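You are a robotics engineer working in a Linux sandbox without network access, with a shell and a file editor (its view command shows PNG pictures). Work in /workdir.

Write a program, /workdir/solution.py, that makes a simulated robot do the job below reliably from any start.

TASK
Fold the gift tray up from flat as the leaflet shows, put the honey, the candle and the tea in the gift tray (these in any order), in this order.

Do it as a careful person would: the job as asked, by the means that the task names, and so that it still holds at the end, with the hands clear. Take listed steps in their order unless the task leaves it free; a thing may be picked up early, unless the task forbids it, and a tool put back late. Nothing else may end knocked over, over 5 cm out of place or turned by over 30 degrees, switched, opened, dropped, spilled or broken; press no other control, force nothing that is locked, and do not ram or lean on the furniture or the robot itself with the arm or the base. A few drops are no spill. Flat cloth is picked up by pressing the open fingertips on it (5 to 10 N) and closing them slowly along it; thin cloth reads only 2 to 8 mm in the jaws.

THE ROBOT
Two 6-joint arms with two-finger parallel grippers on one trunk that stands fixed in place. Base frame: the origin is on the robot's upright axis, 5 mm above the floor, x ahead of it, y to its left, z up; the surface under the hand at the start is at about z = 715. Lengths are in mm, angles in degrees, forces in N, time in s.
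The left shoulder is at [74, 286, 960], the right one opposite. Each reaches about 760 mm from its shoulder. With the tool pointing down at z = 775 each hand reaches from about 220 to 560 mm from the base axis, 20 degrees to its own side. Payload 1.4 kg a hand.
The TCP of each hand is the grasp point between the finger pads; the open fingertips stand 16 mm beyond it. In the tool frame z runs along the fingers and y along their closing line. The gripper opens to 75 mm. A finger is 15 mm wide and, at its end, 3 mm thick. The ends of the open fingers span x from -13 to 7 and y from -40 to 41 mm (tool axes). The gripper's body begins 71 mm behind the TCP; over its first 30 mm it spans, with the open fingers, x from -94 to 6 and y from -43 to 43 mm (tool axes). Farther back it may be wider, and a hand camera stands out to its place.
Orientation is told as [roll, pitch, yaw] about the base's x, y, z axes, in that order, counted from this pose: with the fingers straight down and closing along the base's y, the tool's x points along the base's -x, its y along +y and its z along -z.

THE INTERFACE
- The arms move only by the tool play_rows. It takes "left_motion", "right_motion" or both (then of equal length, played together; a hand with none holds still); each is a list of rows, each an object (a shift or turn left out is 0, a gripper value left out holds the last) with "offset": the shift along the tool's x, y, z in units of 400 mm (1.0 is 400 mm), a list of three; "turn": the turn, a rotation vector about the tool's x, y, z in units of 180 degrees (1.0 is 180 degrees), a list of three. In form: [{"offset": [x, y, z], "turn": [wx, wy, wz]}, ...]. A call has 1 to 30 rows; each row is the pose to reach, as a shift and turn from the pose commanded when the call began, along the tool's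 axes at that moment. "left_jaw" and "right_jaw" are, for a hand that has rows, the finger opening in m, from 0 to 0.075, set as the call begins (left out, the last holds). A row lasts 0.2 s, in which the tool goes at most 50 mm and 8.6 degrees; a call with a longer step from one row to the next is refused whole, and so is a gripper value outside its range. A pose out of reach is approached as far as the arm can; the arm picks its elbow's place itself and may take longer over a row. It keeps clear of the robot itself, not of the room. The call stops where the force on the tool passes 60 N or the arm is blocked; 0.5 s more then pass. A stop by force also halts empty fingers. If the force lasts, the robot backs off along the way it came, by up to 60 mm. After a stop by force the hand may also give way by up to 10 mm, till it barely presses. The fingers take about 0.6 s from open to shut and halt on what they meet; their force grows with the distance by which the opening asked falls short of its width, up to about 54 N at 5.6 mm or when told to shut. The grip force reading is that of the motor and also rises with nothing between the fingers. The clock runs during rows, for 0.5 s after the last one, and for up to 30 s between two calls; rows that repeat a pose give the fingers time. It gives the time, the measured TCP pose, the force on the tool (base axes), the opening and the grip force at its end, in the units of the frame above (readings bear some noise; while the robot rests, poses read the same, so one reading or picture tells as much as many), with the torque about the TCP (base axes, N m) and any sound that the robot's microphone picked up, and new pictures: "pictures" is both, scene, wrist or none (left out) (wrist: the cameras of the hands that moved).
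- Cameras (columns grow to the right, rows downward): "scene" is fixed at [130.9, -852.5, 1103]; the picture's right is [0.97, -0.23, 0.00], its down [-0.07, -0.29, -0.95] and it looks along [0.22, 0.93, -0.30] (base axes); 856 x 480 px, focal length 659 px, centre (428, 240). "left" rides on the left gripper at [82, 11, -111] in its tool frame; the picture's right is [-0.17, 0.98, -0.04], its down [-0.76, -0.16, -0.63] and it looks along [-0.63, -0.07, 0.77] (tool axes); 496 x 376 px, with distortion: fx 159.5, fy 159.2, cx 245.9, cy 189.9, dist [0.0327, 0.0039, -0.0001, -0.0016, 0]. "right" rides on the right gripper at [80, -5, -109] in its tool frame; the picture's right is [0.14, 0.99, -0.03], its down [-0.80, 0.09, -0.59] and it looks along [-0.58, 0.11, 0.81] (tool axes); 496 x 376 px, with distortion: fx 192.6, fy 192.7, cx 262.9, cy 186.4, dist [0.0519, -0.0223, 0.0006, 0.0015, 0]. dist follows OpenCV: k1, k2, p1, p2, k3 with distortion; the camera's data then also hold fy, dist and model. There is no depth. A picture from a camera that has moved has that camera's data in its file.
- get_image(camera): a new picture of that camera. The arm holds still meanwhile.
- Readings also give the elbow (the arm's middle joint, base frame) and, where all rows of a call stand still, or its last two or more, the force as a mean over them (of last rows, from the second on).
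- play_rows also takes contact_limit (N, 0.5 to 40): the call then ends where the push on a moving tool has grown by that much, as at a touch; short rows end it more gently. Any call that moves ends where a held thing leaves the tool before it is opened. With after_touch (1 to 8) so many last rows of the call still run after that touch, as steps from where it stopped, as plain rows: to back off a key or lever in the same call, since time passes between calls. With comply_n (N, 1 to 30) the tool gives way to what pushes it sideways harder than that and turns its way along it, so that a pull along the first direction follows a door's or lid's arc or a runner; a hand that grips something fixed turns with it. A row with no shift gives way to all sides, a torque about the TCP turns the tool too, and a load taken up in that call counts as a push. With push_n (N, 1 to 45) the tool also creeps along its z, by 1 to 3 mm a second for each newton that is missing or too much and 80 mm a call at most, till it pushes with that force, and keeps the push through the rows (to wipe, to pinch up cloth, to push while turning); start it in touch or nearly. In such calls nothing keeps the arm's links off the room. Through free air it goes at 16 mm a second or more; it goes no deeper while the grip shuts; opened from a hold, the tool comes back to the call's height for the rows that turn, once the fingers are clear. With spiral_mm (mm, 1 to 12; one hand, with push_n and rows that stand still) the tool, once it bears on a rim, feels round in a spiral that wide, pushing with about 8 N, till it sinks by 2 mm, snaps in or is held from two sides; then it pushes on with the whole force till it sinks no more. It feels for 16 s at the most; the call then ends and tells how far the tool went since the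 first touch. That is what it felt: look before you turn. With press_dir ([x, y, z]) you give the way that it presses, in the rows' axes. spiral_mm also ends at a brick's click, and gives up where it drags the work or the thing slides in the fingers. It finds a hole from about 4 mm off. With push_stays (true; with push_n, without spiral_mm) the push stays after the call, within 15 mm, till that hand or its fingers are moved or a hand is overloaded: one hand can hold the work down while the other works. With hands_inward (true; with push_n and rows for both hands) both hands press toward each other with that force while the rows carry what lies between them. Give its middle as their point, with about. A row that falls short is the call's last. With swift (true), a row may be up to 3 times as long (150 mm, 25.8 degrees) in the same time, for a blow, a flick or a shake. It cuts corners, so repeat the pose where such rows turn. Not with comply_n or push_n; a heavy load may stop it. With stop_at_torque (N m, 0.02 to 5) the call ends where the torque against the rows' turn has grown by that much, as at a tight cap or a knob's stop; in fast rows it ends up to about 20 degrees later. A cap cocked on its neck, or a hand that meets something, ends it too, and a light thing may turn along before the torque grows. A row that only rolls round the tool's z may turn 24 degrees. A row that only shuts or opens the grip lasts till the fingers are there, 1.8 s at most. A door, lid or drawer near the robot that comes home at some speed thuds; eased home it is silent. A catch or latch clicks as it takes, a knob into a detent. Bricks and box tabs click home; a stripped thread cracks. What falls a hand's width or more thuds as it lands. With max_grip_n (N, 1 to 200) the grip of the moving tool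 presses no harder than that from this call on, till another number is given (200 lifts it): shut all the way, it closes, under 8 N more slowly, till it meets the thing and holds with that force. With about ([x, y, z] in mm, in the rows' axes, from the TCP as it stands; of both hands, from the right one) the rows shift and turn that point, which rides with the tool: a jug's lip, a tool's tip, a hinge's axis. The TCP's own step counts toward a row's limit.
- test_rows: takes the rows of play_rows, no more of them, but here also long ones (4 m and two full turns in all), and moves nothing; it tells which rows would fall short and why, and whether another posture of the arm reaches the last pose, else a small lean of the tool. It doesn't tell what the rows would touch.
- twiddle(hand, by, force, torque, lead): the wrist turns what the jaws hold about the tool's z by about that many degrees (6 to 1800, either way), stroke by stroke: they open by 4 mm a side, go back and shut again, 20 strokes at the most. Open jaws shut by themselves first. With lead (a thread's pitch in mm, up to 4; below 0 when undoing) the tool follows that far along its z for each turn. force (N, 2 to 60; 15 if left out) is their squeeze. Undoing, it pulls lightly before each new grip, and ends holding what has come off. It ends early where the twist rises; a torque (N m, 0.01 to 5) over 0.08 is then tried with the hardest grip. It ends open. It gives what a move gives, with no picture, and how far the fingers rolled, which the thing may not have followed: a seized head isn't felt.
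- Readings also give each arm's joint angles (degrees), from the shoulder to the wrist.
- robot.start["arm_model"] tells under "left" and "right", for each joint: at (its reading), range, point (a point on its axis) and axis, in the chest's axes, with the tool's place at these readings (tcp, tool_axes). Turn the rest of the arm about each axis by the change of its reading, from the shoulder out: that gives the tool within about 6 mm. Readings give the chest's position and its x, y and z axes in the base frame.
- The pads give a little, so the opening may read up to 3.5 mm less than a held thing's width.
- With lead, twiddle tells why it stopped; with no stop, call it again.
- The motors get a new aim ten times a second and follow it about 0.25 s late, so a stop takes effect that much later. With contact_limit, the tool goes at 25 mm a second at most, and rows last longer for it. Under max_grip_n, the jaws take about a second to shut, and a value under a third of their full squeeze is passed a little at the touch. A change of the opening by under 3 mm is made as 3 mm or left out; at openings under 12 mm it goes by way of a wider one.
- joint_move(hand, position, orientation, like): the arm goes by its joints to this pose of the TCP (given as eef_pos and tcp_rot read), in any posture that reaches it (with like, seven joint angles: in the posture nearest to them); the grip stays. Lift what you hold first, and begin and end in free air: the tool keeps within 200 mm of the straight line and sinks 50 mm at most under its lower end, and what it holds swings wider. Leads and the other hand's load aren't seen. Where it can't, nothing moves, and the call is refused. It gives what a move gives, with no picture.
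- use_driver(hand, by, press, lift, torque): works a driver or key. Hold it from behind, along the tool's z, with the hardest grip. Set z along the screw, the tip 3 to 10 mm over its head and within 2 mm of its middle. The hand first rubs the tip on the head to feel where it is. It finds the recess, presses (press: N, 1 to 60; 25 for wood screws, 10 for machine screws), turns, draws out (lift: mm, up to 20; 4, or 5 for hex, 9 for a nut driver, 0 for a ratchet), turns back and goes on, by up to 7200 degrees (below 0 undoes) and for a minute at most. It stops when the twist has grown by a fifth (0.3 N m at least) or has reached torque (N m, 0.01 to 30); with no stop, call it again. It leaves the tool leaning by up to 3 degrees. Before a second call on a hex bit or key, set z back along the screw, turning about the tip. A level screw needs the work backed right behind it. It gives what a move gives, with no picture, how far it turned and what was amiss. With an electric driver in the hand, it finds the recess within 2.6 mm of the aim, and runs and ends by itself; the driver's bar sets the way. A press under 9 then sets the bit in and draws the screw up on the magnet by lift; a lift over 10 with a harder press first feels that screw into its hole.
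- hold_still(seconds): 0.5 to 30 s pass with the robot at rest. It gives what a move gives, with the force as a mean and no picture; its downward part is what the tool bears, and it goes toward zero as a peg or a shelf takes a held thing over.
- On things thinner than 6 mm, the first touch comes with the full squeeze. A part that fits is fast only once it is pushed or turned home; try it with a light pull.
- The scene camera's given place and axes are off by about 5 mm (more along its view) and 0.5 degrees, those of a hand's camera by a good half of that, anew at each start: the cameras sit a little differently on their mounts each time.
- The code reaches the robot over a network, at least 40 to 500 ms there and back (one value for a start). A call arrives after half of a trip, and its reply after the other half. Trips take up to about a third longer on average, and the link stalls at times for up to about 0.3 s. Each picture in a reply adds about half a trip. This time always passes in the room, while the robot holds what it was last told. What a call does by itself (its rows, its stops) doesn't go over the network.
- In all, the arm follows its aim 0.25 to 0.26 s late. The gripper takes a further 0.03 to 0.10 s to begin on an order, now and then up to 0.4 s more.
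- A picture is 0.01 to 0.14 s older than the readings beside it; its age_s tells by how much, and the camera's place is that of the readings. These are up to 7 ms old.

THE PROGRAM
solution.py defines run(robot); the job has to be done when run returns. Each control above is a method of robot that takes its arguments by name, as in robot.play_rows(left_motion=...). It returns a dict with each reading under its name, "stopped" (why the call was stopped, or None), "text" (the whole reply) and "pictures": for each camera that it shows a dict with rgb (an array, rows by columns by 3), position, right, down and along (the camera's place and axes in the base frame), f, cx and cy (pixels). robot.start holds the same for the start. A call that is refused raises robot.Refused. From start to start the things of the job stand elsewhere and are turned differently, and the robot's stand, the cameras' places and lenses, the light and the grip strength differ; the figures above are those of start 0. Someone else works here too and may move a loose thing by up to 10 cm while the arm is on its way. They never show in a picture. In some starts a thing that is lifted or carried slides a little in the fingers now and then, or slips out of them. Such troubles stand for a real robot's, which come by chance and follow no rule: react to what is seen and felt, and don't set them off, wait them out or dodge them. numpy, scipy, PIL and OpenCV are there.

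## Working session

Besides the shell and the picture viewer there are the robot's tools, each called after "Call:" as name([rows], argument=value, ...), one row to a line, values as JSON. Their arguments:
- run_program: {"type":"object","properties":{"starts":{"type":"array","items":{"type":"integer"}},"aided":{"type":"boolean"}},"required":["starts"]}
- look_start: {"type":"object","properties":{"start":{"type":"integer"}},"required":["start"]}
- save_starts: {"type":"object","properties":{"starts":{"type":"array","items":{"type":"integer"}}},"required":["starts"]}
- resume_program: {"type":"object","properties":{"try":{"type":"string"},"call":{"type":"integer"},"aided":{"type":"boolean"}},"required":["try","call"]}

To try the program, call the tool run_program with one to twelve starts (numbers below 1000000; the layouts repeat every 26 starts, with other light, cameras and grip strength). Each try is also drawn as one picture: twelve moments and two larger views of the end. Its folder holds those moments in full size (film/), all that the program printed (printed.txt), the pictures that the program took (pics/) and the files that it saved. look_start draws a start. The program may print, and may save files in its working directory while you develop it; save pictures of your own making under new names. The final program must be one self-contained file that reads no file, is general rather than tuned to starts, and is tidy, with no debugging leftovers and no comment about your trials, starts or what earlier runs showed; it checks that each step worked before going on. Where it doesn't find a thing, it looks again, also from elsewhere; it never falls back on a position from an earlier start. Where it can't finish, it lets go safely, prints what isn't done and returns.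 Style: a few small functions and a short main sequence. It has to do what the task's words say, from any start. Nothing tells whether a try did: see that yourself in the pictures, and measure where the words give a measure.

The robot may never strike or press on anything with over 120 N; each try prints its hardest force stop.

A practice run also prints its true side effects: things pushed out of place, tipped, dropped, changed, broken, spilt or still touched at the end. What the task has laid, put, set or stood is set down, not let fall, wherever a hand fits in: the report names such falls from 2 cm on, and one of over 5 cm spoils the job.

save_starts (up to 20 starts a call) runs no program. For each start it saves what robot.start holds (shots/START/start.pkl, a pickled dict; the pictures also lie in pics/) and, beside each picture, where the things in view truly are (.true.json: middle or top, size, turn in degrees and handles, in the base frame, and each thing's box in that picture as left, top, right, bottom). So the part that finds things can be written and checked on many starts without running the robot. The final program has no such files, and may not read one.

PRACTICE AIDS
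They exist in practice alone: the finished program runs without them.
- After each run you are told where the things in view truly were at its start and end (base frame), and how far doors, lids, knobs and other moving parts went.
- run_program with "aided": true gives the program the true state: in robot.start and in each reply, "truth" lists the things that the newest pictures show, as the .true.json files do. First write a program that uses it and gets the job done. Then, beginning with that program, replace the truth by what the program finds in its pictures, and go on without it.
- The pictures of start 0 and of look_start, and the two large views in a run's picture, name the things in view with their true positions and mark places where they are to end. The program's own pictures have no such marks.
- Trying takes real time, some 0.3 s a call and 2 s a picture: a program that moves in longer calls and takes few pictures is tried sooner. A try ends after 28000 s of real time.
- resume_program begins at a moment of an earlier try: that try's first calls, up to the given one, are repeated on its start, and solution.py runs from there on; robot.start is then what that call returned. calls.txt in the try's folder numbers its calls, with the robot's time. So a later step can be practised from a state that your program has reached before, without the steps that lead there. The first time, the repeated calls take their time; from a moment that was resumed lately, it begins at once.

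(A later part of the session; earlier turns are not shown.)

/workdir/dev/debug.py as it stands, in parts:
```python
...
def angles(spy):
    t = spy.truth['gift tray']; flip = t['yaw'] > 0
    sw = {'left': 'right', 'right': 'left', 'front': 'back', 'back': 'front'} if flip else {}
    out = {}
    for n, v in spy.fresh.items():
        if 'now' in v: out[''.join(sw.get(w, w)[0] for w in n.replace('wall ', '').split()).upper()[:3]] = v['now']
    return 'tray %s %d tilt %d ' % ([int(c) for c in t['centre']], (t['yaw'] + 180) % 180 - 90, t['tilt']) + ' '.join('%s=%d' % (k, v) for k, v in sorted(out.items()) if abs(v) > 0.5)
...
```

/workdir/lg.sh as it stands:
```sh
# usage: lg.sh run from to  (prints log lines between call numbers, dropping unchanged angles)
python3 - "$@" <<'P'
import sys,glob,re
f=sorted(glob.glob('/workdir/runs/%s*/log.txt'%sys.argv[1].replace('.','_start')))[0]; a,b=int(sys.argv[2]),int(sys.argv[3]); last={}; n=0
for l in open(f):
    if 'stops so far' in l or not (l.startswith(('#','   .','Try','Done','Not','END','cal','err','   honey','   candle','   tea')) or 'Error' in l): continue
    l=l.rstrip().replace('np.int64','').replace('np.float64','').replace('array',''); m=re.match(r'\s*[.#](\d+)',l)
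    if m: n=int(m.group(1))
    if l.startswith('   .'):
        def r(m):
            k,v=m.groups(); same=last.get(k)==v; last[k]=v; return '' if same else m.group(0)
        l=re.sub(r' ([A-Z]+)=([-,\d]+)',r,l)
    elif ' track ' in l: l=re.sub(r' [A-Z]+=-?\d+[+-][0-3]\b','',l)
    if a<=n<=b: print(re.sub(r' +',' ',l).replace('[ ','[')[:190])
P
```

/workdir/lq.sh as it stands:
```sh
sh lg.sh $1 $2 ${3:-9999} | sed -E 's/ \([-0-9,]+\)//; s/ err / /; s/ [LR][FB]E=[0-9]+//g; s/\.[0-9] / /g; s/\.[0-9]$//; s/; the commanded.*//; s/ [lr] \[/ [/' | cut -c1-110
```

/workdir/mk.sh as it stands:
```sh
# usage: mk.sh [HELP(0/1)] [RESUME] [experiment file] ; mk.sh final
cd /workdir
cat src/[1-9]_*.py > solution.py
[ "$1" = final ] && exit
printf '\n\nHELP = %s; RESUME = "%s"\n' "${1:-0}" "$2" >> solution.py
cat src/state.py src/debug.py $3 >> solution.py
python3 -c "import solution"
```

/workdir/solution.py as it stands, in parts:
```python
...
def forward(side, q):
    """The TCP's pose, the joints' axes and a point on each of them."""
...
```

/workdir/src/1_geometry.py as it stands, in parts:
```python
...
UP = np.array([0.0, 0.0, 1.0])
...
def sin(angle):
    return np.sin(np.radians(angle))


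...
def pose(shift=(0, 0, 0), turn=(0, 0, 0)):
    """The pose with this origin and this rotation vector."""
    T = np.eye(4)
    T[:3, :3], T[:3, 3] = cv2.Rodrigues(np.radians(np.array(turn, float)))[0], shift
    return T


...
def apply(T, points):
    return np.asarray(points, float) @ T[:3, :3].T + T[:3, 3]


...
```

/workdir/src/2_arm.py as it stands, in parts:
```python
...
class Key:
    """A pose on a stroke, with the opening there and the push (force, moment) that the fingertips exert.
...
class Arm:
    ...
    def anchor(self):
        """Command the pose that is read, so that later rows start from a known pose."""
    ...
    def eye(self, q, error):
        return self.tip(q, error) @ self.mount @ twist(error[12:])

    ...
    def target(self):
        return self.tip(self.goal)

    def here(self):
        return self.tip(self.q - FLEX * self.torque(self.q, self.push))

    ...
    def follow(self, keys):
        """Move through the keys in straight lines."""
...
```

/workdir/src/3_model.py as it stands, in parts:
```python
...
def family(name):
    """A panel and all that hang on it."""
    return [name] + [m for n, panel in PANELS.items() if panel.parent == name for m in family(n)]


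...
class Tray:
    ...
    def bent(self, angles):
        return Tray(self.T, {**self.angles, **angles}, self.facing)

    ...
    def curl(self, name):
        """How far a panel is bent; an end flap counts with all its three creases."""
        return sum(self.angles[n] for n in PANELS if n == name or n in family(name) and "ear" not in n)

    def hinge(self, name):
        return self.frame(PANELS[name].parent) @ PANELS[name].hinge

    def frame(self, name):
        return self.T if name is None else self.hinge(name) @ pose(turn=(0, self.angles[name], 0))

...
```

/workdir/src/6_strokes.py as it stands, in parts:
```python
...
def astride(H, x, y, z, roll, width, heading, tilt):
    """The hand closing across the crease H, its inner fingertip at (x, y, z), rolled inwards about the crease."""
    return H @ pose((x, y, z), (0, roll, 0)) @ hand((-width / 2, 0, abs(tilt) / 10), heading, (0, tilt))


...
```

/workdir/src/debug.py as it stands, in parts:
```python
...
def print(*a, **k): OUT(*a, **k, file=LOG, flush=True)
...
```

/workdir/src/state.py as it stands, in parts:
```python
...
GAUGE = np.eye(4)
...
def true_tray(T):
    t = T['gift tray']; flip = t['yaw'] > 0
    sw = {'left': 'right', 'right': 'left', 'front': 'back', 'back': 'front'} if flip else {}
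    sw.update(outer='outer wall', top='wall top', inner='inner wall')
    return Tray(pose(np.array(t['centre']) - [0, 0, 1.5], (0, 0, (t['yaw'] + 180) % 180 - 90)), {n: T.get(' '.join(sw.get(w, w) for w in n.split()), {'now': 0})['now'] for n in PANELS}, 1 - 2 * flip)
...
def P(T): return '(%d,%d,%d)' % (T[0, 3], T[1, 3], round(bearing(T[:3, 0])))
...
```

```bash
cd /workdir; grep -E 'TEST|TEXT|Error' runs/145_start89/log.txt
```

```text
TEST yaw 0 roll 8>8 F 12 tilt 0: 15 15 15 15 15 15 15 (345,-27,0)
TEST yaw 0 roll 8>-8 F 12 tilt 0: 18 18 18 18 18 18 18 (345,-28,0)
TEST yaw 0 roll 15>-8 F 12 tilt 0: 18 18 18 18 18 18 18 (345,-29,0)
TEST yaw 0 roll 0>0 F 12 tilt 0: 16 16 16 16 16 16 16 (345,-29,0)
TEST yaw 0 roll 8>8 F 6 tilt 0: 11 11 11 11 11 11 11 (345,-29,0)
TEST yaw 0 roll 8>-8 F 6 tilt 0: 11 11 11 11 11 11 11 (345,-29,0)
TEST yaw -20 roll 8>8 F 12 tilt 0: 17 17 17 17 17 17 17 (346,-30,0)
TEST yaw -20 roll 8>-8 F 12 tilt 0: 19 19 19 19 19 19 19 (346,-32,-1)
TEST yaw -20 roll 15>-8 F 12 tilt 0: 19 20 20 20 20 20 20 (346,-32,-1)
TEST yaw -20 roll 8>-8 F 6 tilt 0: 11 11 11 11 11 11 11 (346,-33,-1)
#566 TEXT left hand out of reach, approached as far as the arm can: row 2 (row 2: the arm would meet the other arm; short by 4.0 mm and 1.0 degrees)
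```

```bash
cd /workdir && cat > dev/exp_n3.py <<'E'
def experiment(b):
    L, R = b.arms
    def truth():
        t = true_tray(b.robot.truth); t.T = GAUGE @ t.T; b.tray = t; return t
    truth(); L.anchor(); arm, outer = L, 'left outer'
    def test(yaw, roll, roll2, force, tilt=0):
        tray = truth(); H = tray.hinge(outer); flat = tray.bent(dict.fromkeys(family(outer), 0))
        if tray.curl(outer) > 2: return
        def at(a, dx, z, r):
            e = apply(inv(H) @ flat.bent(dict(zip(family(outer), a * np.array([0.05, 0.55, 0.4])))).frame(family(outer)[-1]), (-52.2, 0, 0))
            return astride(H, e[0] + dx - 4 * abs(sin(yaw)), 0, e[2] + z, r, 5, arm.side * (90 + yaw), tilt)
        def F(x, z, a=0): return (H @ pose(turn=(0, a, 0)))[:3, :3] @ (x, 0, z)
        arm.follow([Key(at(0, -9, 30, roll), rest=0), Key(at(0, -9, 6, roll)), Key(at(0, -9, -2, roll), push=-3 * UP, speed=25), Key(at(0, 0, -2, roll), push=F(force, -3), rest=2)])
        out = []
        for a in range(8, 37, 4):
            arm.follow([Key(at(a, 2, 0, np.interp(a, (0, 24), (roll, roll2))), push=F(force, 1, 0.8 * a), speed=25)])
            t = true_tray(b.robot.truth); f = H[:3, :3].T @ arm.reply[arm.name + '_force']
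            out.append('%d,%d,%d(%.0f,%.0f)' % (*[t.angles[n] for n in family(outer)], -f[0], -f[2]))
            if t.curl(outer) < 2 and a > 12: break
        print('TEST yaw %d roll %d>%d F %d tilt %d:' % (yaw, roll, roll2, force, tilt), *out, P(truth().T))
        arm.follow([Key(at(a, 0, 10, roll2), rest=0), Key(at(0, -20, 45, roll2))])
    for force in (4, 6, 8, 10, 13):
        for r in [(8, 8), (8, -8), (8, 22)]: test(0, *r, force)
E
sh mk.sh 0 141_start89/s452 dev/exp_n3.py
```

```text
(no output)
```

Call:
resume_program(try="140_start89", call=445, aided=true)

```text
start 89: the program ran to its end; ended at 1214 s after 114 calls; force stops 0; side effects: gift is still touched; picture: runs/146_start89/film.png
truly, at the start (base frame, mm): gift tray middle [396.0, -99.0, 726.0], turned 83.0 degrees; honey middle [519.0, 111.0, 752.0], turned -177.0 degrees; gift tray inside top [392.0, -99.0, 727.0], turned 83.0 degrees; candle middle [243.0, -296.0, 762.0], turned -177.0 degrees; tea middle [332.0, -399.0, 760.0], turned 147.0 degrees; gift tray left back ear middle [289.0, -217.0, 726.0], turned to 0.0 degrees (shut 90.0, open 0.0); gift tray right back ear middle [320.0, 40.0, 726.0], turned to 0.0 degrees (shut 90.0, open 0.0); gift tray left wall top middle [377.0, -258.0, 726.0], turned to 0.0 degrees (shut 90.0, open 0.0); gift tray left outer wall middle [380.0, -228.0, 726.0], turned to 0.0 degrees (shut 90.0, open 0.0); gift tray left inner wall middle [373.0, -287.0, 726.0], turned to 0.0 degrees (shut 90.0, open 0.0); gift tray right outer wall middle [411.0, 30.0, 726.0], turned to 0.0 degrees (shut 90.0, open 0.0); gift tray right wall top middle [415.0, 59.0, 726.0], turned to 0.0 degrees (shut 90.0, open 0.0); gift tray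 back wall middle [303.0, -88.0, 726.0], turned to 0.0 degrees (shut 90.0, open 0.0); gift tray right inner wall middle [418.0, 89.0, 726.0], turned to 0.0 degrees (shut 90.0, open 0.0); gift tray left front ear middle [471.0, -239.0, 726.0], turned to 0.0 degrees (shut 90.0, open 0.0); gift tray front wall middle [488.0, -110.0, 726.0], turned to 0.0 degrees (shut 90.0, open 0.0)
truly, at the end (base frame, mm): gift tray middle [353.0, -32.0, 726.0], turned 90.0 degrees; honey middle [519.0, 127.0, 752.0], turned 157.0 degrees; gift tray inside top [349.0, -32.0, 727.0], turned 90.0 degrees; candle middle [243.0, -296.0, 762.0], turned -177.0 degrees; tea middle [332.0, -399.0, 760.0], turned 147.0 degrees; gift tray left back ear middle [313.0, -134.0, 754.0], turned to 85.7 degrees (shut 90.0, open 0.0); gift tray left front ear middle [392.0, -135.0, 753.0], turned to 84.1 degrees (shut 90.0, open 0.0); gift tray left outer wall middle [353.0, -162.0, 726.0], turned to 0.1 degrees (shut 90.0, open 0.0); gift tray right inner wall middle [354.0, 158.0, 729.0], turned to -0.3 degrees (shut 90.0, open 0.0); gift tray back wall middle [284.0, -31.0, 752.0], turned to 83.4 degrees (shut 90.0, open 0.0); gift tray front wall middle [421.0, -32.0, 752.0], turned to 86.7 degrees (shut 90.0, open 0.0); gift tray right wall top middle [354.0, 128.0, 726.0], turned to 5.4 degrees (shut 90.0, open 0.0); gift tray left wall top middle [353.0, -191.0, 726.0], turned to -0.1 degrees (shut 90.0, open 0.0); gift tray right outer wall middle [354.0, 98.0, 726.0], turned to 0.2 degrees (shut 90.0, open 0.0); gift tray left inner wall middle [353.0, -221.0, 726.0], turned to -0.0 degrees (shut 90.0, open 0.0); gift tray right front ear middle [393.0, 77.0, 752.0], turned to 72.8 degrees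 (shut 90.0, open 0.0)
truly, parts that move: gift tray left back ear turns from 90 (shut) to 0 (open) degrees: 0 at the start, 0 to 85.8 on the way, 85.7 at the end; gift tray right back ear turns from 90 (shut) to 0 (open) degrees: 0 at the start, 0 to 84.1 on the way, 84 at the end; gift tray left wall top turns from 90 (shut) to 0 (open) degrees: 0 at the start, -0.1 to 0 on the way, -0.1 at the end; gift tray left outer wall turns from 90 (shut) to 0 (open) degrees: 0 at the start, 0 to 0.1 on the way, 0.1 at the end; gift tray left inner wall turns from 90 (shut) to 0 (open) degrees: 0 at the start, 0 to 0 on the way, -0 at the end; gift tray right outer wall turns from 90 (shut) to 0 (open) degrees: 0 at the start, 0 to 10.1 on the way, 0.2 at the end; gift tray right wall top turns from 90 (shut) to 0 (open) degrees: 0 at the start, -0.5 to 21.5 on the way, 5.4 at the end; gift tray back wall turns from 90 (shut) to 0 (open) degrees: 0 at the start, 0 to 83.5 on the way, 83.4 at the end
END calls 566 time 1213.4 cpu 0
```

```bash
cd /workdir; grep -E 'TEST|TEXT|Error' runs/146_start89/log.txt
```

```text
TEST yaw 0 roll 8>8 F 4 tilt 0: 3,2,2(4,1) 3,3,2(4,2) 5,4,3(4,2) 6,5,4(4,2) 7,6,5(5,2) 0,0,0(-0,2) (345,-26,0)
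TEST yaw 0 roll 8>-8 F 4 tilt 0: 3,2,2(1,1) 4,2,2(1,1) 6,3,3(2,2) 6,4,4(1,1) 8,5,4(2,2) 8,7,6(6,2) 9,9,8(5,1) 10,9,8(6,1) (345,-26,0)
TEST yaw 0 roll 8>22 F 4 tilt 0: 3,2,2(5,0) 5,4,3(6,-2) 6,5,4(5,-1) 6,5,5(6,-1) 8,6,6(6,-1) 8,7,6(4,2) 8,7,7(5,2) 9,9,8(5,1) (345,-26,0)
TEST yaw 0 roll 8>8 F 6 tilt 0: 2,3,3(6,2) 2,4,4(7,2) 3,6,5(7,2) 4,6,6(7,1) 5,7,6(7,2) 5,8,8(7,0) 0,0,0(0,2) (345,-26,0)
TEST yaw 0 roll 8>-8 F 6 tilt 0: 3,3,2(4,2) 4,3,3(3,1) 5,4,4(3,2) 6,5,4(4,1) 7,6,6(4,1) 7,8,7(7,1) 8,10,9(6,1) 8,12,11(6,0) (345,-26,0)
TEST yaw 0 roll 8>22 F 6 tilt 0: 2,4,3(8,-2) 3,5,4(7,-1) 4,6,5(8,-2) 5,7,7(7,-2) 6,8,7(8,-2) 6,9,9(5,0) 6,10,9(6,1) 0,0,0(-1,2) (345,-26,0)
TEST yaw 0 roll 8>8 F 8 tilt 0: 1,4,4(8,1) 1,6,5(8,1) 2,6,6(9,1) 3,8,8(8,0) 3,10,9(8,0) 3,11,10(9,1) 0,0,0(-1,2) (345,-27,0)
TEST yaw 0 roll 8>-8 F 8 tilt 0: 1,5,4(5,1) 3,5,4(4,1) 4,6,5(6,1) 5,7,6(6,1) 6,8,7(6,0) 6,10,9(7,0) 6,11,10(8,0) 6,13,13(8,0) (345,-27,0)
TEST yaw 0 roll 8>22 F 8 tilt 0: 0,5,5(10,-2) 1,8,7(10,-2) 2,9,8(10,-3) 2,10,10(10,-1) 0,0,0(1,-1) (345,-27,0)
TEST yaw 0 roll 8>8 F 10 tilt 0: 0,6,6(11,1) 0,7,7(10,1) 0,9,9(9,0) 1,11,11(10,-0) 1,12,12(10,0) 1,14,14(10,0) 1,17,15(9,-0) 0,21,15(9,-1) (345,-28,0)
```

```bash
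cd /workdir && cat > dev/exp_n4.py <<'E'
def experiment(b):
    L, R = b.arms
    def truth():
        t = true_tray(b.robot.truth); t.T = GAUGE @ t.T; b.tray = t; return t
    truth(); L.anchor(); arm, outer = L, 'left outer'
    def test(yaw, tilt, roll, roll2, force=6.5):
        tray = truth(); H = tray.hinge(outer); flat = tray.bent(dict.fromkeys(family(outer), 0))
        if tray.curl(outer) > 2: return '-'
        def at(a, dx, z, r):
            e = apply(inv(H) @ flat.bent(dict(zip(family(outer), a * np.array([0.05, 0.55, 0.4])))).frame(family(outer)[-1]), (-52.2, 0, 0))
            return astride(H, e[0] + dx - 4 * abs(sin(yaw)), 0, e[2] + z, r, 5, arm.side * (90 + yaw), tilt)
        def F(x, z, a=0): return (H @ pose(turn=(0, a, 0)))[:3, :3] @ (x, 0, z)
        arm.follow([Key(at(0, -9, 30, roll), rest=0), Key(at(0, -9, 6, roll), rest=0), Key(at(0, -9, -2, roll), push=-3 * UP, speed=25), Key(at(0, 0, -2, roll), push=F(force + 2, -3), rest=2)]
          + [Key(at(a, 2, 0, np.interp(a, (0, 24), (roll, roll2))), push=F(force, 1, 0.8 * a), speed=25, rest=a == 36) for a in (12, 24, 36)])
        c = truth().curl(outer)
        arm.follow([Key(at(36, 0, 10, roll2), rest=0), Key(at(0, -20, 45, roll2))])
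        return '%d' % c
    for r in [(8, -8), (8, 8), (8, -16), (2, -14), (14, -8), (-4, -20)]:
        print('TEST', r, *[test(*p, *r) for p in [(0, 0), (5, 6), (-5, 6), (5, -6), (-5, -6), (0, 12), (0, -12)]])
E
sh mk.sh 0 141_start89/s452 dev/exp_n4.py
```

```text
(no output)
```

Call:
resume_program(try="140_start89", call=445, aided=true)

```text
start 89: the program ran to its end; ended at 1051 s after 9 calls; force stops 0; side effects: gift is still touched; picture: runs/147_start89/film.png
truly, at the start (base frame, mm): gift tray middle [396.0, -99.0, 726.0], turned 83.0 degrees; honey middle [519.0, 111.0, 752.0], turned -177.0 degrees; gift tray inside top [392.0, -99.0, 727.0], turned 83.0 degrees; candle middle [243.0, -296.0, 762.0], turned -177.0 degrees; tea middle [332.0, -399.0, 760.0], turned 147.0 degrees; gift tray left back ear middle [289.0, -217.0, 726.0], turned to 0.0 degrees (shut 90.0, open 0.0); gift tray right back ear middle [320.0, 40.0, 726.0], turned to 0.0 degrees (shut 90.0, open 0.0); gift tray left wall top middle [377.0, -258.0, 726.0], turned to 0.0 degrees (shut 90.0, open 0.0); gift tray left outer wall middle [380.0, -228.0, 726.0], turned to 0.0 degrees (shut 90.0, open 0.0); gift tray left inner wall middle [373.0, -287.0, 726.0], turned to 0.0 degrees (shut 90.0, open 0.0); gift tray right outer wall middle [411.0, 30.0, 726.0], turned to 0.0 degrees (shut 90.0, open 0.0); gift tray right wall top middle [415.0, 59.0, 726.0], turned to 0.0 degrees (shut 90.0, open 0.0); gift tray back wall middle [303.0, -88.0, 726.0], turned to 0.0 degrees (shut 90.0, open 0.0); gift tray right inner wall middle [418.0, 89.0, 726.0], turned to 0.0 degrees (shut 90.0, open 0.0); gift tray left front ear middle [471.0, -239.0,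 726.0], turned to 0.0 degrees (shut 90.0, open 0.0); gift tray front wall middle [488.0, -110.0, 726.0], turned to 0.0 degrees (shut 90.0, open 0.0)
truly, at the end (base frame, mm): gift tray middle [353.0, -31.0, 726.0], turned 90.0 degrees; honey middle [519.0, 127.0, 752.0], turned 157.0 degrees; gift tray inside top [349.0, -31.0, 727.0], turned 90.0 degrees; candle middle [243.0, -296.0, 762.0], turned -177.0 degrees; tea middle [332.0, -399.0, 760.0], turned 147.0 degrees; gift tray left back ear middle [314.0, -133.0, 754.0], turned to 85.8 degrees (shut 90.0, open 0.0); gift tray left front ear middle [392.0, -133.0, 753.0], turned to 84.2 degrees (shut 90.0, open 0.0); gift tray left outer wall middle [354.0, -161.0, 726.0], turned to 0.1 degrees (shut 90.0, open 0.0); gift tray right inner wall middle [352.0, 159.0, 727.0], turned to 1.2 degrees (shut 90.0, open 0.0); gift tray back wall middle [284.0, -31.0, 752.0], turned to 83.4 degrees (shut 90.0, open 0.0); gift tray front wall middle [421.0, -30.0, 752.0], turned to 86.8 degrees (shut 90.0, open 0.0); gift tray right wall top middle [352.0, 129.0, 726.0], turned to 1.2 degrees (shut 90.0, open 0.0); gift tray left wall top middle [354.0, -190.0, 726.0], turned to -0.1 degrees (shut 90.0, open 0.0); gift tray right outer wall middle [353.0, 99.0, 726.0], turned to 0.4 degrees (shut 90.0, open 0.0); gift tray left inner wall middle [354.0, -220.0, 726.0], turned to -0.0 degrees (shut 90.0, open 0.0); gift tray right front ear middle [392.0, 78.0, 752.0], turned to 72.8 degrees (shut 90.0, open 0.0)
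truly, parts that move: gift tray left back ear turns from 90 (shut) to 0 (open) degrees: 0 at the start, 0 to 85.8 on the way, 85.8 at the end; gift tray right back ear turns from 90 (shut) to 0 (open) degrees: 0 at the start, 0 to 84.1 on the way, 84.1 at the end; gift tray left wall top turns from 90 (shut) to 0 (open) degrees: 0 at the start, -0.1 to 0 on the way, -0.1 at the end; gift tray left outer wall turns from 90 (shut) to 0 (open) degrees: 0 at the start, 0 to 0.1 on the way, 0.1 at the end; gift tray left inner wall turns from 90 (shut) to 0 (open) degrees: 0 at the start, 0 to 0 on the way, -0 at the end; gift tray right outer wall turns from 90 (shut) to 0 (open) degrees: 0 at the start, 0 to 0.4 on the way, 0.4 at the end; gift tray right wall top turns from 90 (shut) to 0 (open) degrees: 0 at the start, -0.1 to 1.2 on the way, 1.2 at the end; gift tray back wall turns from 90 (shut) to 0 (open) degrees: 0 at the start, 0 to 83.5 on the way, 83.4 at the end
END calls 461 time 1051.2 cpu 0
```

```bash
cd /workdir; grep -E 'TEST|TEXT|Error' runs/147_start89/log.txt
```

```text
TEST (8, -8) 0 2 - - - - -
TEST (8, 8) - - - - - - -
TEST (8, -16) - - - - - - -
TEST (2, -14) - - - - - - -
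TEST (14, -8) - - - - - - -
TEST (-4, -20) - - - - - - -
```

```bash
cd /workdir && python3 - <<'E'
import pickle,numpy as np,re
import solution as S
np.set_printoptions(precision=1,suppress=True,linewidth=200)
D=pickle.load(open('runs/146_start89/data.pkl','rb'))
ang={}
for l in open('runs/146_start89/log.txt'):
    if l.startswith('   .'): ang[int(l.split()[0][1:])]=sum(int(x) for x in re.findall(r' L[OTI]=(-?\d+)',l))
for d in D[:44]+D[-24:]:
    T=S.forward(d['side'],d['q'])[0]@S.TIP
    print(d['n'],(S.inv(d['tray'])@T)[:3,3],np.array(d['F']),np.array(d['M'])*1000,ang[d['n']])
E
```

```text
454 [  4.2 216.6   6.8] [ 0.1 -0.3  1.5] [-50.  60.  40.] 0
455 [  2.3 217.7  -3.6] [-0.8 -1.2  3.3] [-10.  10.   0.] 0
456 [  4.5 198.   -2.1] [-1.   5.4  1.4] [ 30.  20. -20.] 0
457 [  5.3 197.2   9.5] [-0.3  4.1 -1.3] [ 70. -20. -20.] 7
458 [  5.4 196.6  12.5] [ 0.2  3.8 -2.4] [ 50. -60. -20.] 8
459 [  5.4 195.8  16.9] [-0.3  4.2 -1.9] [ 10. -40. -40.] 12
460 [  5.1 195.   20.1] [ 0.1  4.4 -2.1] [ 50. -30. -50.] 15
461 [  5.4 193.7  23.7] [ 0.5  4.7 -1.8] [ 10. -10. -30.] 18
462 [  6.  173.5  29.4] [-0.2 -0.3 -2.1] [90. 50. 20.] 0
463 [  8.1 225.5  43.5] [ 2.3 -1.4 -1.9] [ 0. 40. 50.] 0
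464 [  3.3 215.2   6.7] [-0.1 -0.2  1.7] [  0.  80. -10.] 0
465 [  1.8 216.4  -3.6] [-0.5  0.3  5.4] [-10.   0.   0.] 0
466 [  2.9 198.3  -2.9] [-3.   5.6  0.2] [  0. -50.   0.] 0
467 [  4.5 198.9   9.4] [ 2.4  1.3 -0.7] [80.  0. 60.] 7
468 [  4.4 198.6  13.3] [ 2.4  1.4 -1. ] [130.  40.  60.] 8
469 [  4.7 198.7  17.5] [ 2.4  1.6 -2.1] [110.  30.  70.] 12
470 [  4.8 198.4  20.7] [ 2.8  1.5 -1.3] [110.  20.  30.] 14
471 [  4.9 198.1  24.7] [ 2.7  2.  -1.5] [120.  40.  60.] 17
472 [  4.7 195.7  28.9] [ 0.7  5.8 -1.7] [ 70. -90. -30.] 21
473 [  4.7 194.3  32.4] [-0.1  5.3 -1.2] [ 20. -20.   0.] 26
474 [  4.7 192.7  35.5] [ 0.9  5.6 -1.4] [ 20. -20. -50.] 27
475 [  2.6 227.   44.4] [ 2.7 -2.  -1.6] [ 20. -40.  40.] 0
476 [  3.5 215.1   6.2] [-0.4 -0.1  1.8] [-50.  50. -20.] 0
477 [  2.7 215.9  -3.4] [-0.1 -1.1  5.4] [-40.  70. -70.] 0
478 [  4.9 198.3  -2.7] [-1.1  5.8  1.4] [ 20. -10.   0.] 0
479 [  4.4 196.8   8.5] [-3.   5.2 -0.2] [-20. -50. -50.] 7
480 [  3.8 195.7  13.7] [-3.2  5.6  1.5] [ 20. -50. -20.] 12
481 [  3.3 194.2  16.9] [-3.7  5.   0.7] [ 10. -30. -70.] 15
482 [  3.  193.2  19.3] [-3.5  6.   1.4] [-10.   0.  20.] 16
483 [  2.6 191.8  23. ] [-3.2  6.   1.3] [  0. -20. -30.] 20
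484 [  3.2 191.   25.6] [-0.2  4.5 -1.7] [ 20. -10. -50.] 21
485 [  3.4 190.3  27.4] [-0.3  4.7 -1.5] [-10.  10. -60.] 22
486 [  3.  188.5  30.4] [ 1.1  4.6 -1.4] [  0. -40. -40.] 26
487 [  3.6 225.7  42.2] [ 2.7 -2.3 -0.9] [10. 50. 10.] 0
488 [  3.3 215.8   6.2] [-0.7 -0.8  0.6] [30. 20. 30.] 0
489 [  0.9 216.6  -3.8] [-0.5  1.1  7.1] [ 30. -50.  20.] 0
490 [  5.3 197.5  -2. ] [-2.   7.5  0.3] [ 50. -50. -20.] 0
491 [  5.9 196.3   9.4] [-0.5  6.4 -1.9] [ 30. -60. -30.] 8
492 [  6.  195.3  13.4] [-0.1  6.9 -2. ] [-10. -40.   0.] 10
493 [  6.  194.3  16.7] [ 1.6  7.1 -2. ] [-20. -30. -10.] 14
494 [  5.9 193.8  20.8] [-1.   6.6 -1.2] [ 70. -30. -10.] 16
495 [  5.7 192.6  23.8] [-0.1  7.2 -2.1] [ 50. -50. -30.] 18
496 [  5.9 191.5  26.3] [ 1.4  7.2 -0.2] [ 30. -50.   0.] 21
497 [  8.9 160.7  32.1] [ 0.1  0.4 -1.9] [ 40. -10. -10.] 0
543 [  6.  192.9  30.9] [ 0.1  8.1 -0.1] [110. -60.   0.] 27
544 [  5.7 190.8  34.7] [ 0.9  7.9 -0.4] [ 80. -70. -20.] 32
545 [  4.1 228.2  44.6] [ 3.3 -1.5 -1.5] [ 20. -20.  20.] 0
546 [  4.  215.6   7. ] [0. 0. 1.] [-20.  70. -40.] 0
547 [  2.  216.8  -3.5] [-0.1 -0.1  3.7] [ 20.  30. -10.] 0
548 [  4.9 197.   -1.7] [-2.9  9.2  0.5] [ 50. -70.   0.] 0
549 [  4.4 194.7   9.4] [-3.7  9.6  1.5] [ 40. -40. -60.] 10
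550 [  4.  193.1  14. ] [-3.7  9.7  1.7] [-10.   0. -30.] 16
551 [  3.4 192.1  16.6] [-3.4 10.   3.2] [ -10. -100.  -40.] 19
552 [  3.  190.3  19.6] [-2.8  9.9  1.1] [  0. -60. -30.] 22
553 [ 14.3 156.5  20.2] [-1.8  0.9  0.9] [140.  40. -40.] 0
554 [  5.1 225.9  41.4] [ 2.7 -2.7 -0.7] [ 0. 70. 30.] 0
555 [  4.2 216.7   6.1] [0.8 0.3 1. ] [70. 10. 20.] 0
556 [  1.8 217.2  -3.5] [ 0.8 -0.1  4.5] [20. 20. 60.] 0
557 [  5.8 196.1  -1.8] [-2.9 11.3  1. ] [  90. -100.  -40.] 0
558 [  6.7 194.   11.1] [-0.3 11.1 -0.8] [ 120. -120.  -80.] 12
559 [  6.6 193.2  13.3] [ 0.1 10.  -0.6] [ 90. -20. -70.] 14
560 [  6.5 192.4  16.2] [ 0.7  9.3 -0.4] [140. -80. -50.] 18
561 [  6.1 190.7  21.3] [-0.5  9.5  0. ] [140. -60. -20.] 22
562 [  6.2 189.5  23.9] [ 0.5 10.1 -0.4] [ 90. -70. -40.] 25
563 [  6.2 187.9  26.9] [ 0.9 10.3 -0.2] [140. -90. -50.] 29
564 [  6.  185.9  30.1] [-0.5  9.3  0.4] [140. -80. -30.] 33
565 [  5.9 184.4  31.1] [1.  9.  0.6] [180. -50. -50.] 36
566 [  4.8 228.7  44.3] [ 2.2 -0.7 -1.5] [-40.  40.  30.] 5
```

```bash
cd /workdir && sh lq.sh 147.89 0 999; cat > dev/exp_n4.py <<'E'
def experiment(b):
    L, R = b.arms
    def truth():
        t = true_tray(b.robot.truth); t.T = GAUGE @ t.T; b.tray = t; return t
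    truth(); L.anchor(); arm, outer = L, 'left outer'
    def test(yaw, tilt, roll, roll2, down=7, spot=0, force=6.5):
        tray = truth(); H = tray.hinge(outer); flat = tray.bent(dict.fromkeys(family(outer), 0))
        def at(a, dx, z, r):
            e = apply(inv(H) @ flat.bent(dict(zip(family(outer), a * np.array([0.05, 0.55, 0.4])))).frame(family(outer)[-1]), (-52.2, 0, 0))
            return astride(H, e[0] + dx - 4 * abs(sin(yaw)), spot, e[2] + z, r, 5, arm.side * (90 + yaw), tilt)
        def F(x, z, a=0): return (H @ pose(turn=(0, a, 0)))[:3, :3] @ (x, 0, z)
        arm.follow([Key(at(0, -9, 30, roll), rest=0), Key(at(0, -9, 6, roll), rest=0), Key(at(0, -9, -2, roll), push=-3 * UP, speed=25, rest=0), Key(at(0, 0, -2, roll), push=F(force + down - 1, -down), rest=3)]
          + [Key(at(a, 2, 0, np.interp(a, (0, 24), (roll, roll2))), push=F(force, 1, 0.8 * a), speed=25, rest=a == 30) for a in (10, 20, 30)])
        c = truth().curl(outer)
        arm.follow([Key(at(30, -25, 0, roll2), rest=0), Key(at(0, -20, 45, roll2))])
        return '%d' % c + ('(%.1f)' % tray.curl(outer)) * (tray.curl(outer) > 0.5)
    for r in [(8, 8), (8, -8), (14, -8), (2, -14), (-4, -20), (8, 8, 3), (8, -8, 3)]:
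        print('TEST', r, *[test(*p, *r) for p in [(0, 0), (0, 5), (0, -5), (-12, 6), (-12, -6), (12, 6), (12, -6)]])
E
sh mk.sh 0 141_start89/s452 dev/exp_n4.py
```

```text
 .454 [-4 229 -4] [-4 2 -4] F [0 0 3] w 0 g 44 FW=83 BW=86
 .455 [-1 213 -2] [-1 -5 -1] F [-3 10 1] w 0 g 45
 .456 [0 180 38] [0 -26 2] F [0 1 -2] w 0 g 45
 .457 [-4 237 45] [-4 -1 -1] F [3 -2 -2] w 0 g 45
 .458 [-3 228 -4] [-3 1 -4] F [1 0 5] w 0 g 45
 .459 [1 213 -2] [1 -5 -2] F [-3 9 2] w 0 g 45
 .460 [4 177 38] [4 -29 1] F [0 0 -2] w 0 g 45 LT=1 LI=1
 .461 [-3 241 45] [-3 2 -1] F [2 0 -2] w 0 g 45
END calls 461 time 1051 cpu 0
```

Call:
resume_program(try="140_start89", call=445, aided=true)

```text
start 89: the program ran to its end; ended at 1470 s after 148 calls; force stops 0; side effects: gift is still touched; picture: runs/148_start89/film.png
truly, at the start (base frame, mm): gift tray middle [396.0, -99.0, 726.0], turned 83.0 degrees; honey middle [519.0, 111.0, 752.0], turned -177.0 degrees; gift tray inside top [392.0, -99.0, 727.0], turned 83.0 degrees; candle middle [243.0, -296.0, 762.0], turned -177.0 degrees; tea middle [332.0, -399.0, 760.0], turned 147.0 degrees; gift tray left back ear middle [289.0, -217.0, 726.0], turned to 0.0 degrees (shut 90.0, open 0.0); gift tray right back ear middle [320.0, 40.0, 726.0], turned to 0.0 degrees (shut 90.0, open 0.0); gift tray left wall top middle [377.0, -258.0, 726.0], turned to 0.0 degrees (shut 90.0, open 0.0); gift tray left outer wall middle [380.0, -228.0, 726.0], turned to 0.0 degrees (shut 90.0, open 0.0); gift tray left inner wall middle [373.0, -287.0, 726.0], turned to 0.0 degrees (shut 90.0, open 0.0); gift tray right outer wall middle [411.0, 30.0, 726.0], turned to 0.0 degrees (shut 90.0, open 0.0); gift tray right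 wall top middle [415.0, 59.0, 726.0], turned to 0.0 degrees (shut 90.0, open 0.0); gift tray back wall middle [303.0, -88.0, 726.0], turned to 0.0 degrees (shut 90.0, open 0.0); gift tray right inner wall middle [418.0, 89.0, 726.0], turned to 0.0 degrees (shut 90.0, open 0.0); gift tray left front ear middle [471.0, -239.0, 726.0], turned to 0.0 degrees (shut 90.0, open 0.0); gift tray front wall middle [488.0, -110.0, 726.0], turned to 0.0 degrees (shut 90.0, open 0.0)
truly, at the end (base frame, mm): gift tray middle [353.0, -42.0, 726.0], turned 88.0 degrees; honey middle [519.0, 127.0, 752.0], turned 157.0 degrees; gift tray inside top [349.0, -42.0, 727.0], turned 88.0 degrees; candle middle [243.0, -296.0, 762.0], turned -177.0 degrees; tea middle [332.0, -399.0, 760.0], turned 147.0 degrees; gift tray left back ear middle [310.0, -143.0, 754.0], turned to 85.5 degrees (shut 90.0, open 0.0); gift tray left front ear middle [388.0, -146.0, 753.0], turned to 83.8 degrees (shut 90.0, open 0.0); gift tray right inner wall middle [358.0, 147.0, 727.0], turned to 1.2 degrees (shut 90.0, open 0.0); gift tray left outer wall middle [349.0, -172.0, 726.0], turned to 0.2 degrees (shut 90.0, open 0.0); gift tray back wall middle [283.0, -40.0, 752.0], turned to 83.3 degrees (shut 90.0, open 0.0); gift tray front wall middle [421.0, -44.0, 752.0], turned to 86.6 degrees (shut 90.0, open 0.0); gift tray right wall top middle [357.0, 117.0, 726.0], turned to 1.1 degrees (shut 90.0, open 0.0); gift tray left wall top middle [348.0, -202.0, 726.0], turned to -0.1 degrees (shut 90.0, open 0.0); gift tray right outer wall middle [356.0, 88.0, 726.0], turned to 0.4 degrees (shut 90.0, open 0.0); gift tray left inner wall middle [348.0, -232.0, 726.0], turned to -0.0 degrees (shut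 90.0, open 0.0); gift tray right front ear middle [395.0, 65.0, 753.0], turned to 72.8 degrees (shut 90.0, open 0.0)
truly, parts that move: gift tray left back ear turns from 90 (shut) to 0 (open) degrees: 0 at the start, 0 to 85.8 on the way, 85.5 at the end; gift tray right back ear turns from 90 (shut) to 0 (open) degrees: 0 at the start, 0 to 84.1 on the way, 83.8 at the end; gift tray left wall top turns from 90 (shut) to 0 (open) degrees: 0 at the start, -0.1 to 0 on the way, -0.1 at the end; gift tray left outer wall turns from 90 (shut) to 0 (open) degrees: 0 at the start, 0 to 0.2 on the way, 0.2 at the end; gift tray left inner wall turns from 90 (shut) to 0 (open) degrees: 0 at the start, 0 to 0 on the way, -0 at the end; gift tray right outer wall turns from 90 (shut) to 0 (open) degrees: 0 at the start, 0 to 9.4 on the way, 0.4 at the end; gift tray right wall top turns from 90 (shut) to 0 (open) degrees: 0 at the start, -0.3 to 9.9 on the way, 1.1 at the end; gift tray back wall turns from 90 (shut) to 0 (open) degrees: 0 at the start, 0 to 83.5 on the way, 83.3 at the end
END calls 600 time 1469.5 cpu 2
```

```bash
cd /workdir; grep -E 'TEST|TEXT|Error' runs/148_start89/log.txt
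```

```text
TEST (8, 8) 24 0 23 25 0 1 26(1.7)
TEST (8, -8) 24 24 0 0 3 27(3.1) 0
TEST (14, -8) 24 24 23 26 0 0 0
TEST (2, -14) 24(0.9) 25 24 0 2 27(2.0) 0
TEST (-4, -20) 0 0 1 26(1.7) 0 0 1
TEST (8, 8, 3) 24(1.2) 0 0 24 0 0 23
TEST (8, -8, 3) 0 0 0 0 0 0 2
```

```bash
cd /workdir && cat > dev/exp_n5.py <<'E'
def experiment(b):
    L, R = b.arms
    def truth():
        t = true_tray(b.robot.truth); t.T = GAUGE @ t.T; b.tray = t; return t
    truth(); L.anchor(); arm, outer = L, 'left outer'
    def test(yaw, tilt, lift, roll=12, roll2=4, down=7, spot=0, force=6.5):
        tray = truth(); H = tray.hinge(outer); flat = tray.bent(dict.fromkeys(family(outer), 0)); S = np.eye(4)
        def at(a, dx, z, r):
            e = apply(inv(H) @ flat.bent(dict(zip(family(outer), a * np.array([0.05, 0.55, 0.4])))).frame(family(outer)[-1]), (-52.2, 0, 0))
            return S @ astride(H, e[0] + dx - 4 * abs(sin(yaw)), spot, e[2] + z, r, 5, arm.side * (90 + yaw), tilt)
        def F(x, z, a=0): return (H @ pose(turn=(0, a, 0)))[:3, :3] @ (x, 0, z)
        def edge(): t = true_tray(b.robot.truth); return apply(inv(t.hinge(outer)) @ t.frame(family(outer)[-1]), (-52.2, 0, 0))[2]
        out = [edge()]
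        arm.follow([Key(at(0, -9, 30, roll), rest=0), Key(at(0, -9, 6, roll), rest=0), Key(at(0, -9, -2, roll), push=-3 * UP, speed=25, rest=0), Key(at(0, 0, -2, roll), push=F(force + down - 1, -down), rest=3)])
        S = pose((arm.here() - arm.target())[:3, 3]); z0 = arm.here()[2, 3]
        arm.follow([Key(at(0, 0, lift - 2, roll), push=F(force, 0.3), speed=25)]); out += [arm.here()[2, 3] - z0, edge()]
        arm.follow([Key(at(0, -7, lift - 2, roll), speed=25, rest=0), Key(at(0, -7, -2, roll), push=-3 * UP, speed=25)]); out += [edge()]
        arm.follow([Key(at(0, 0, -2, roll), push=F(force + 3, -4), rest=0, speed=10)]
          + [Key(at(a, 0, 0, np.interp(a, (0, 24), (roll, roll2))), push=F(force, 1, 0.8 * a), speed=25, rest=a == 30) for a in (10, 20, 30)])
        c = truth().curl(outer)
        arm.follow([Key(at(30, -25, 0, roll2), rest=1)])
        print('TEST', yaw, tilt, 'lift', lift, np.array(out), '%d' % c)
    for lift in (5, 3, 7):
        for p in [(0, 5), (0, -5), (-12, 6), (-12, -6), (12, 6), (12, -6), (0, 12), (0, -12)]: test(*p, lift)
E
sh mk.sh 0 141_start89/s452 dev/exp_n5.py
```

```text
(no output)
```

Call:
resume_program(try="140_start89", call=445, aided=true)

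```text
start 89: the program ran to its end; ended at 1327 s after 121 calls; force stops 0; side effects: gift is still touched; picture: runs/149_start89/film.png
truly, at the start (base frame, mm): gift tray middle [396.0, -99.0, 726.0], turned 83.0 degrees; honey middle [519.0, 111.0, 752.0], turned -177.0 degrees; gift tray inside top [392.0, -99.0, 727.0], turned 83.0 degrees; candle middle [243.0, -296.0, 762.0], turned -177.0 degrees; tea middle [332.0, -399.0, 760.0], turned 147.0 degrees; gift tray left back ear middle [289.0, -217.0, 726.0], turned to 0.0 degrees (shut 90.0, open 0.0); gift tray right back ear middle [320.0, 40.0, 726.0], turned to 0.0 degrees (shut 90.0, open 0.0); gift tray left wall top middle [377.0, -258.0, 726.0], turned to 0.0 degrees (shut 90.0, open 0.0); gift tray left outer wall middle [380.0, -228.0, 726.0], turned to 0.0 degrees (shut 90.0, open 0.0); gift tray left inner wall middle [373.0, -287.0, 726.0], turned to 0.0 degrees (shut 90.0, open 0.0); gift tray right outer wall middle [411.0, 30.0, 726.0], turned to 0.0 degrees (shut 90.0, open 0.0); gift tray right wall top middle [415.0, 59.0, 726.0], turned to 0.0 degrees (shut 90.0, open 0.0); gift tray back wall middle [303.0, -88.0, 726.0], turned to 0.0 degrees (shut 90.0, open 0.0); gift tray right inner wall middle [418.0, 89.0, 726.0], turned to 0.0 degrees (shut 90.0, open 0.0); gift tray left front ear middle [471.0, -239.0, 726.0], turned to 0.0 degrees (shut 90.0, open 0.0); gift tray front wall middle [488.0, -110.0, 726.0], turned to 0.0 degrees (shut 90.0, open 0.0)
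truly, at the end (base frame, mm): gift tray middle [353.0, -38.0, 726.0], turned 89.0 degrees; honey middle [519.0, 127.0, 752.0], turned 157.0 degrees; gift tray inside top [349.0, -38.0, 727.0], turned 89.0 degrees; candle middle [243.0, -296.0, 762.0], turned -177.0 degrees; tea middle [332.0, -399.0, 760.0], turned 147.0 degrees; gift tray right inner wall middle [355.0, 152.0, 726.0], turned to 0.4 degrees (shut 90.0, open 0.0); gift tray left back ear middle [311.0, -139.0, 754.0], turned to 85.6 degrees (shut 90.0, open 0.0); gift tray left front ear middle [390.0, -141.0, 753.0], turned to 83.9 degrees (shut 90.0, open 0.0); gift tray left outer wall middle [351.0, -168.0, 726.0], turned to 0.1 degrees (shut 90.0, open 0.0); gift tray right wall top middle [354.0, 122.0, 726.0], turned to 0.2 degrees (shut 90.0, open 0.0); gift tray back wall middle [283.0, -37.0, 752.0], turned to 83.4 degrees (shut 90.0, open 0.0); gift tray front wall middle [421.0, -38.0, 752.0], turned to 86.7 degrees (shut 90.0, open 0.0); gift tray left wall top middle [351.0, -198.0, 726.0], turned to -0.1 degrees (shut 90.0, open 0.0); gift tray right outer wall middle [354.0, 92.0, 726.0], turned to 0.1 degrees (shut 90.0, open 0.0); gift tray right back ear middle [314.0, 66.0, 754.0], turned to 83.9 degrees (shut 90.0, open 0.0); gift tray right front ear middle [394.0, 70.0, 752.0], turned to 72.8 degrees (shut 90.0, open 0.0)
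truly, parts that move: gift tray left back ear turns from 90 (shut) to 0 (open) degrees: 0 at the start, 0 to 85.8 on the way, 85.6 at the end; gift tray right back ear turns from 90 (shut) to 0 (open) degrees: 0 at the start, 0 to 84.1 on the way, 83.9 at the end; gift tray left wall top turns from 90 (shut) to 0 (open) degrees: 0 at the start, -0.1 to 0 on the way, -0.1 at the end; gift tray left outer wall turns from 90 (shut) to 0 (open) degrees: 0 at the start, 0 to 0.1 on the way, 0.1 at the end; gift tray left inner wall turns from 90 (shut) to 0 (open) degrees: 0 at the start, 0 to 0 on the way, -0 at the end; gift tray right outer wall turns from 90 (shut) to 0 (open) degrees: 0 at the start, 0 to 7.1 on the way, 0.1 at the end; gift tray right wall top turns from 90 (shut) to 0 (open) degrees: 0 at the start, -0.2 to 10.3 on the way, 0.2 at the end; gift tray back wall turns from 90 (shut) to 0 (open) degrees: 0 at the start, 0 to 83.5 on the way, 83.4 at the end
END calls 573 time 1326.4 cpu 1
```

```bash
cd /workdir; grep -E 'TEST|TEXT|Error' runs/149_start89/log.txt
```

```text
TEST 0 5 lift 5 [0.2 3.4 2.1 1.3] 21
TEST 0 -5 lift 5 [0.4 2.7 1.4 1.8] 23
TEST -12 6 lift 5 [0.8 3.2 2.9 1.5] 23
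TEST -12 -6 lift 5 [0.5 2.2 0.9 1.1] 23
TEST 12 6 lift 5 [0.1 1.  0.  0. ] 0
TEST 12 -6 lift 5 [0.  3.3 0.  0. ] 0
TEST 0 12 lift 5 [-0.   3.7  2.4  0.8] 20
TEST 0 -12 lift 5 [0.4 2.1 1.  1.8] 22
TEST 0 5 lift 3 [0.5 4.4 4.6 0.9] 21
TEST 0 -5 lift 3 [0.6 0.7 0.8 0.5] 22
TEST -12 6 lift 3 [0.6 2.1 1.5 0.4] 20
TEST -12 -6 lift 3 [0.2 1.1 0.  0. ] 0
TEST 12 6 lift 3 [0.  1.9 0.  0. ] 0
TEST 12 -6 lift 3 [0.  1.5 0.  0. ] 21
TEST 0 12 lift 3 [0.1 3.1 1.9 1.5] 21
TEST 0 -12 lift 3 [0.2 1.9 0.6 0.4] 22
TEST 0 5 lift 7 [-0.   3.6  2.8  2.4] 21
TEST 0 -5 lift 7 [0.7 4.7 3.8 4.5] 25
TEST -12 6 lift 7 [0.8 4.8 4.3 2.9] 25
TEST -12 -6 lift 7 [0.5 4.  2.2 2.8] 24
TEST 12 6 lift 7 [0.5 4.  0.  0. ] 0
TEST 12 -6 lift 7 [-0.   7.8 -0.1 -0.1] 0
TEST 0 12 lift 7 [0.6 4.5 3.8 2.7] 23
TEST 0 -12 lift 7 [0.7 6.2 5.4 4.4] 25
```

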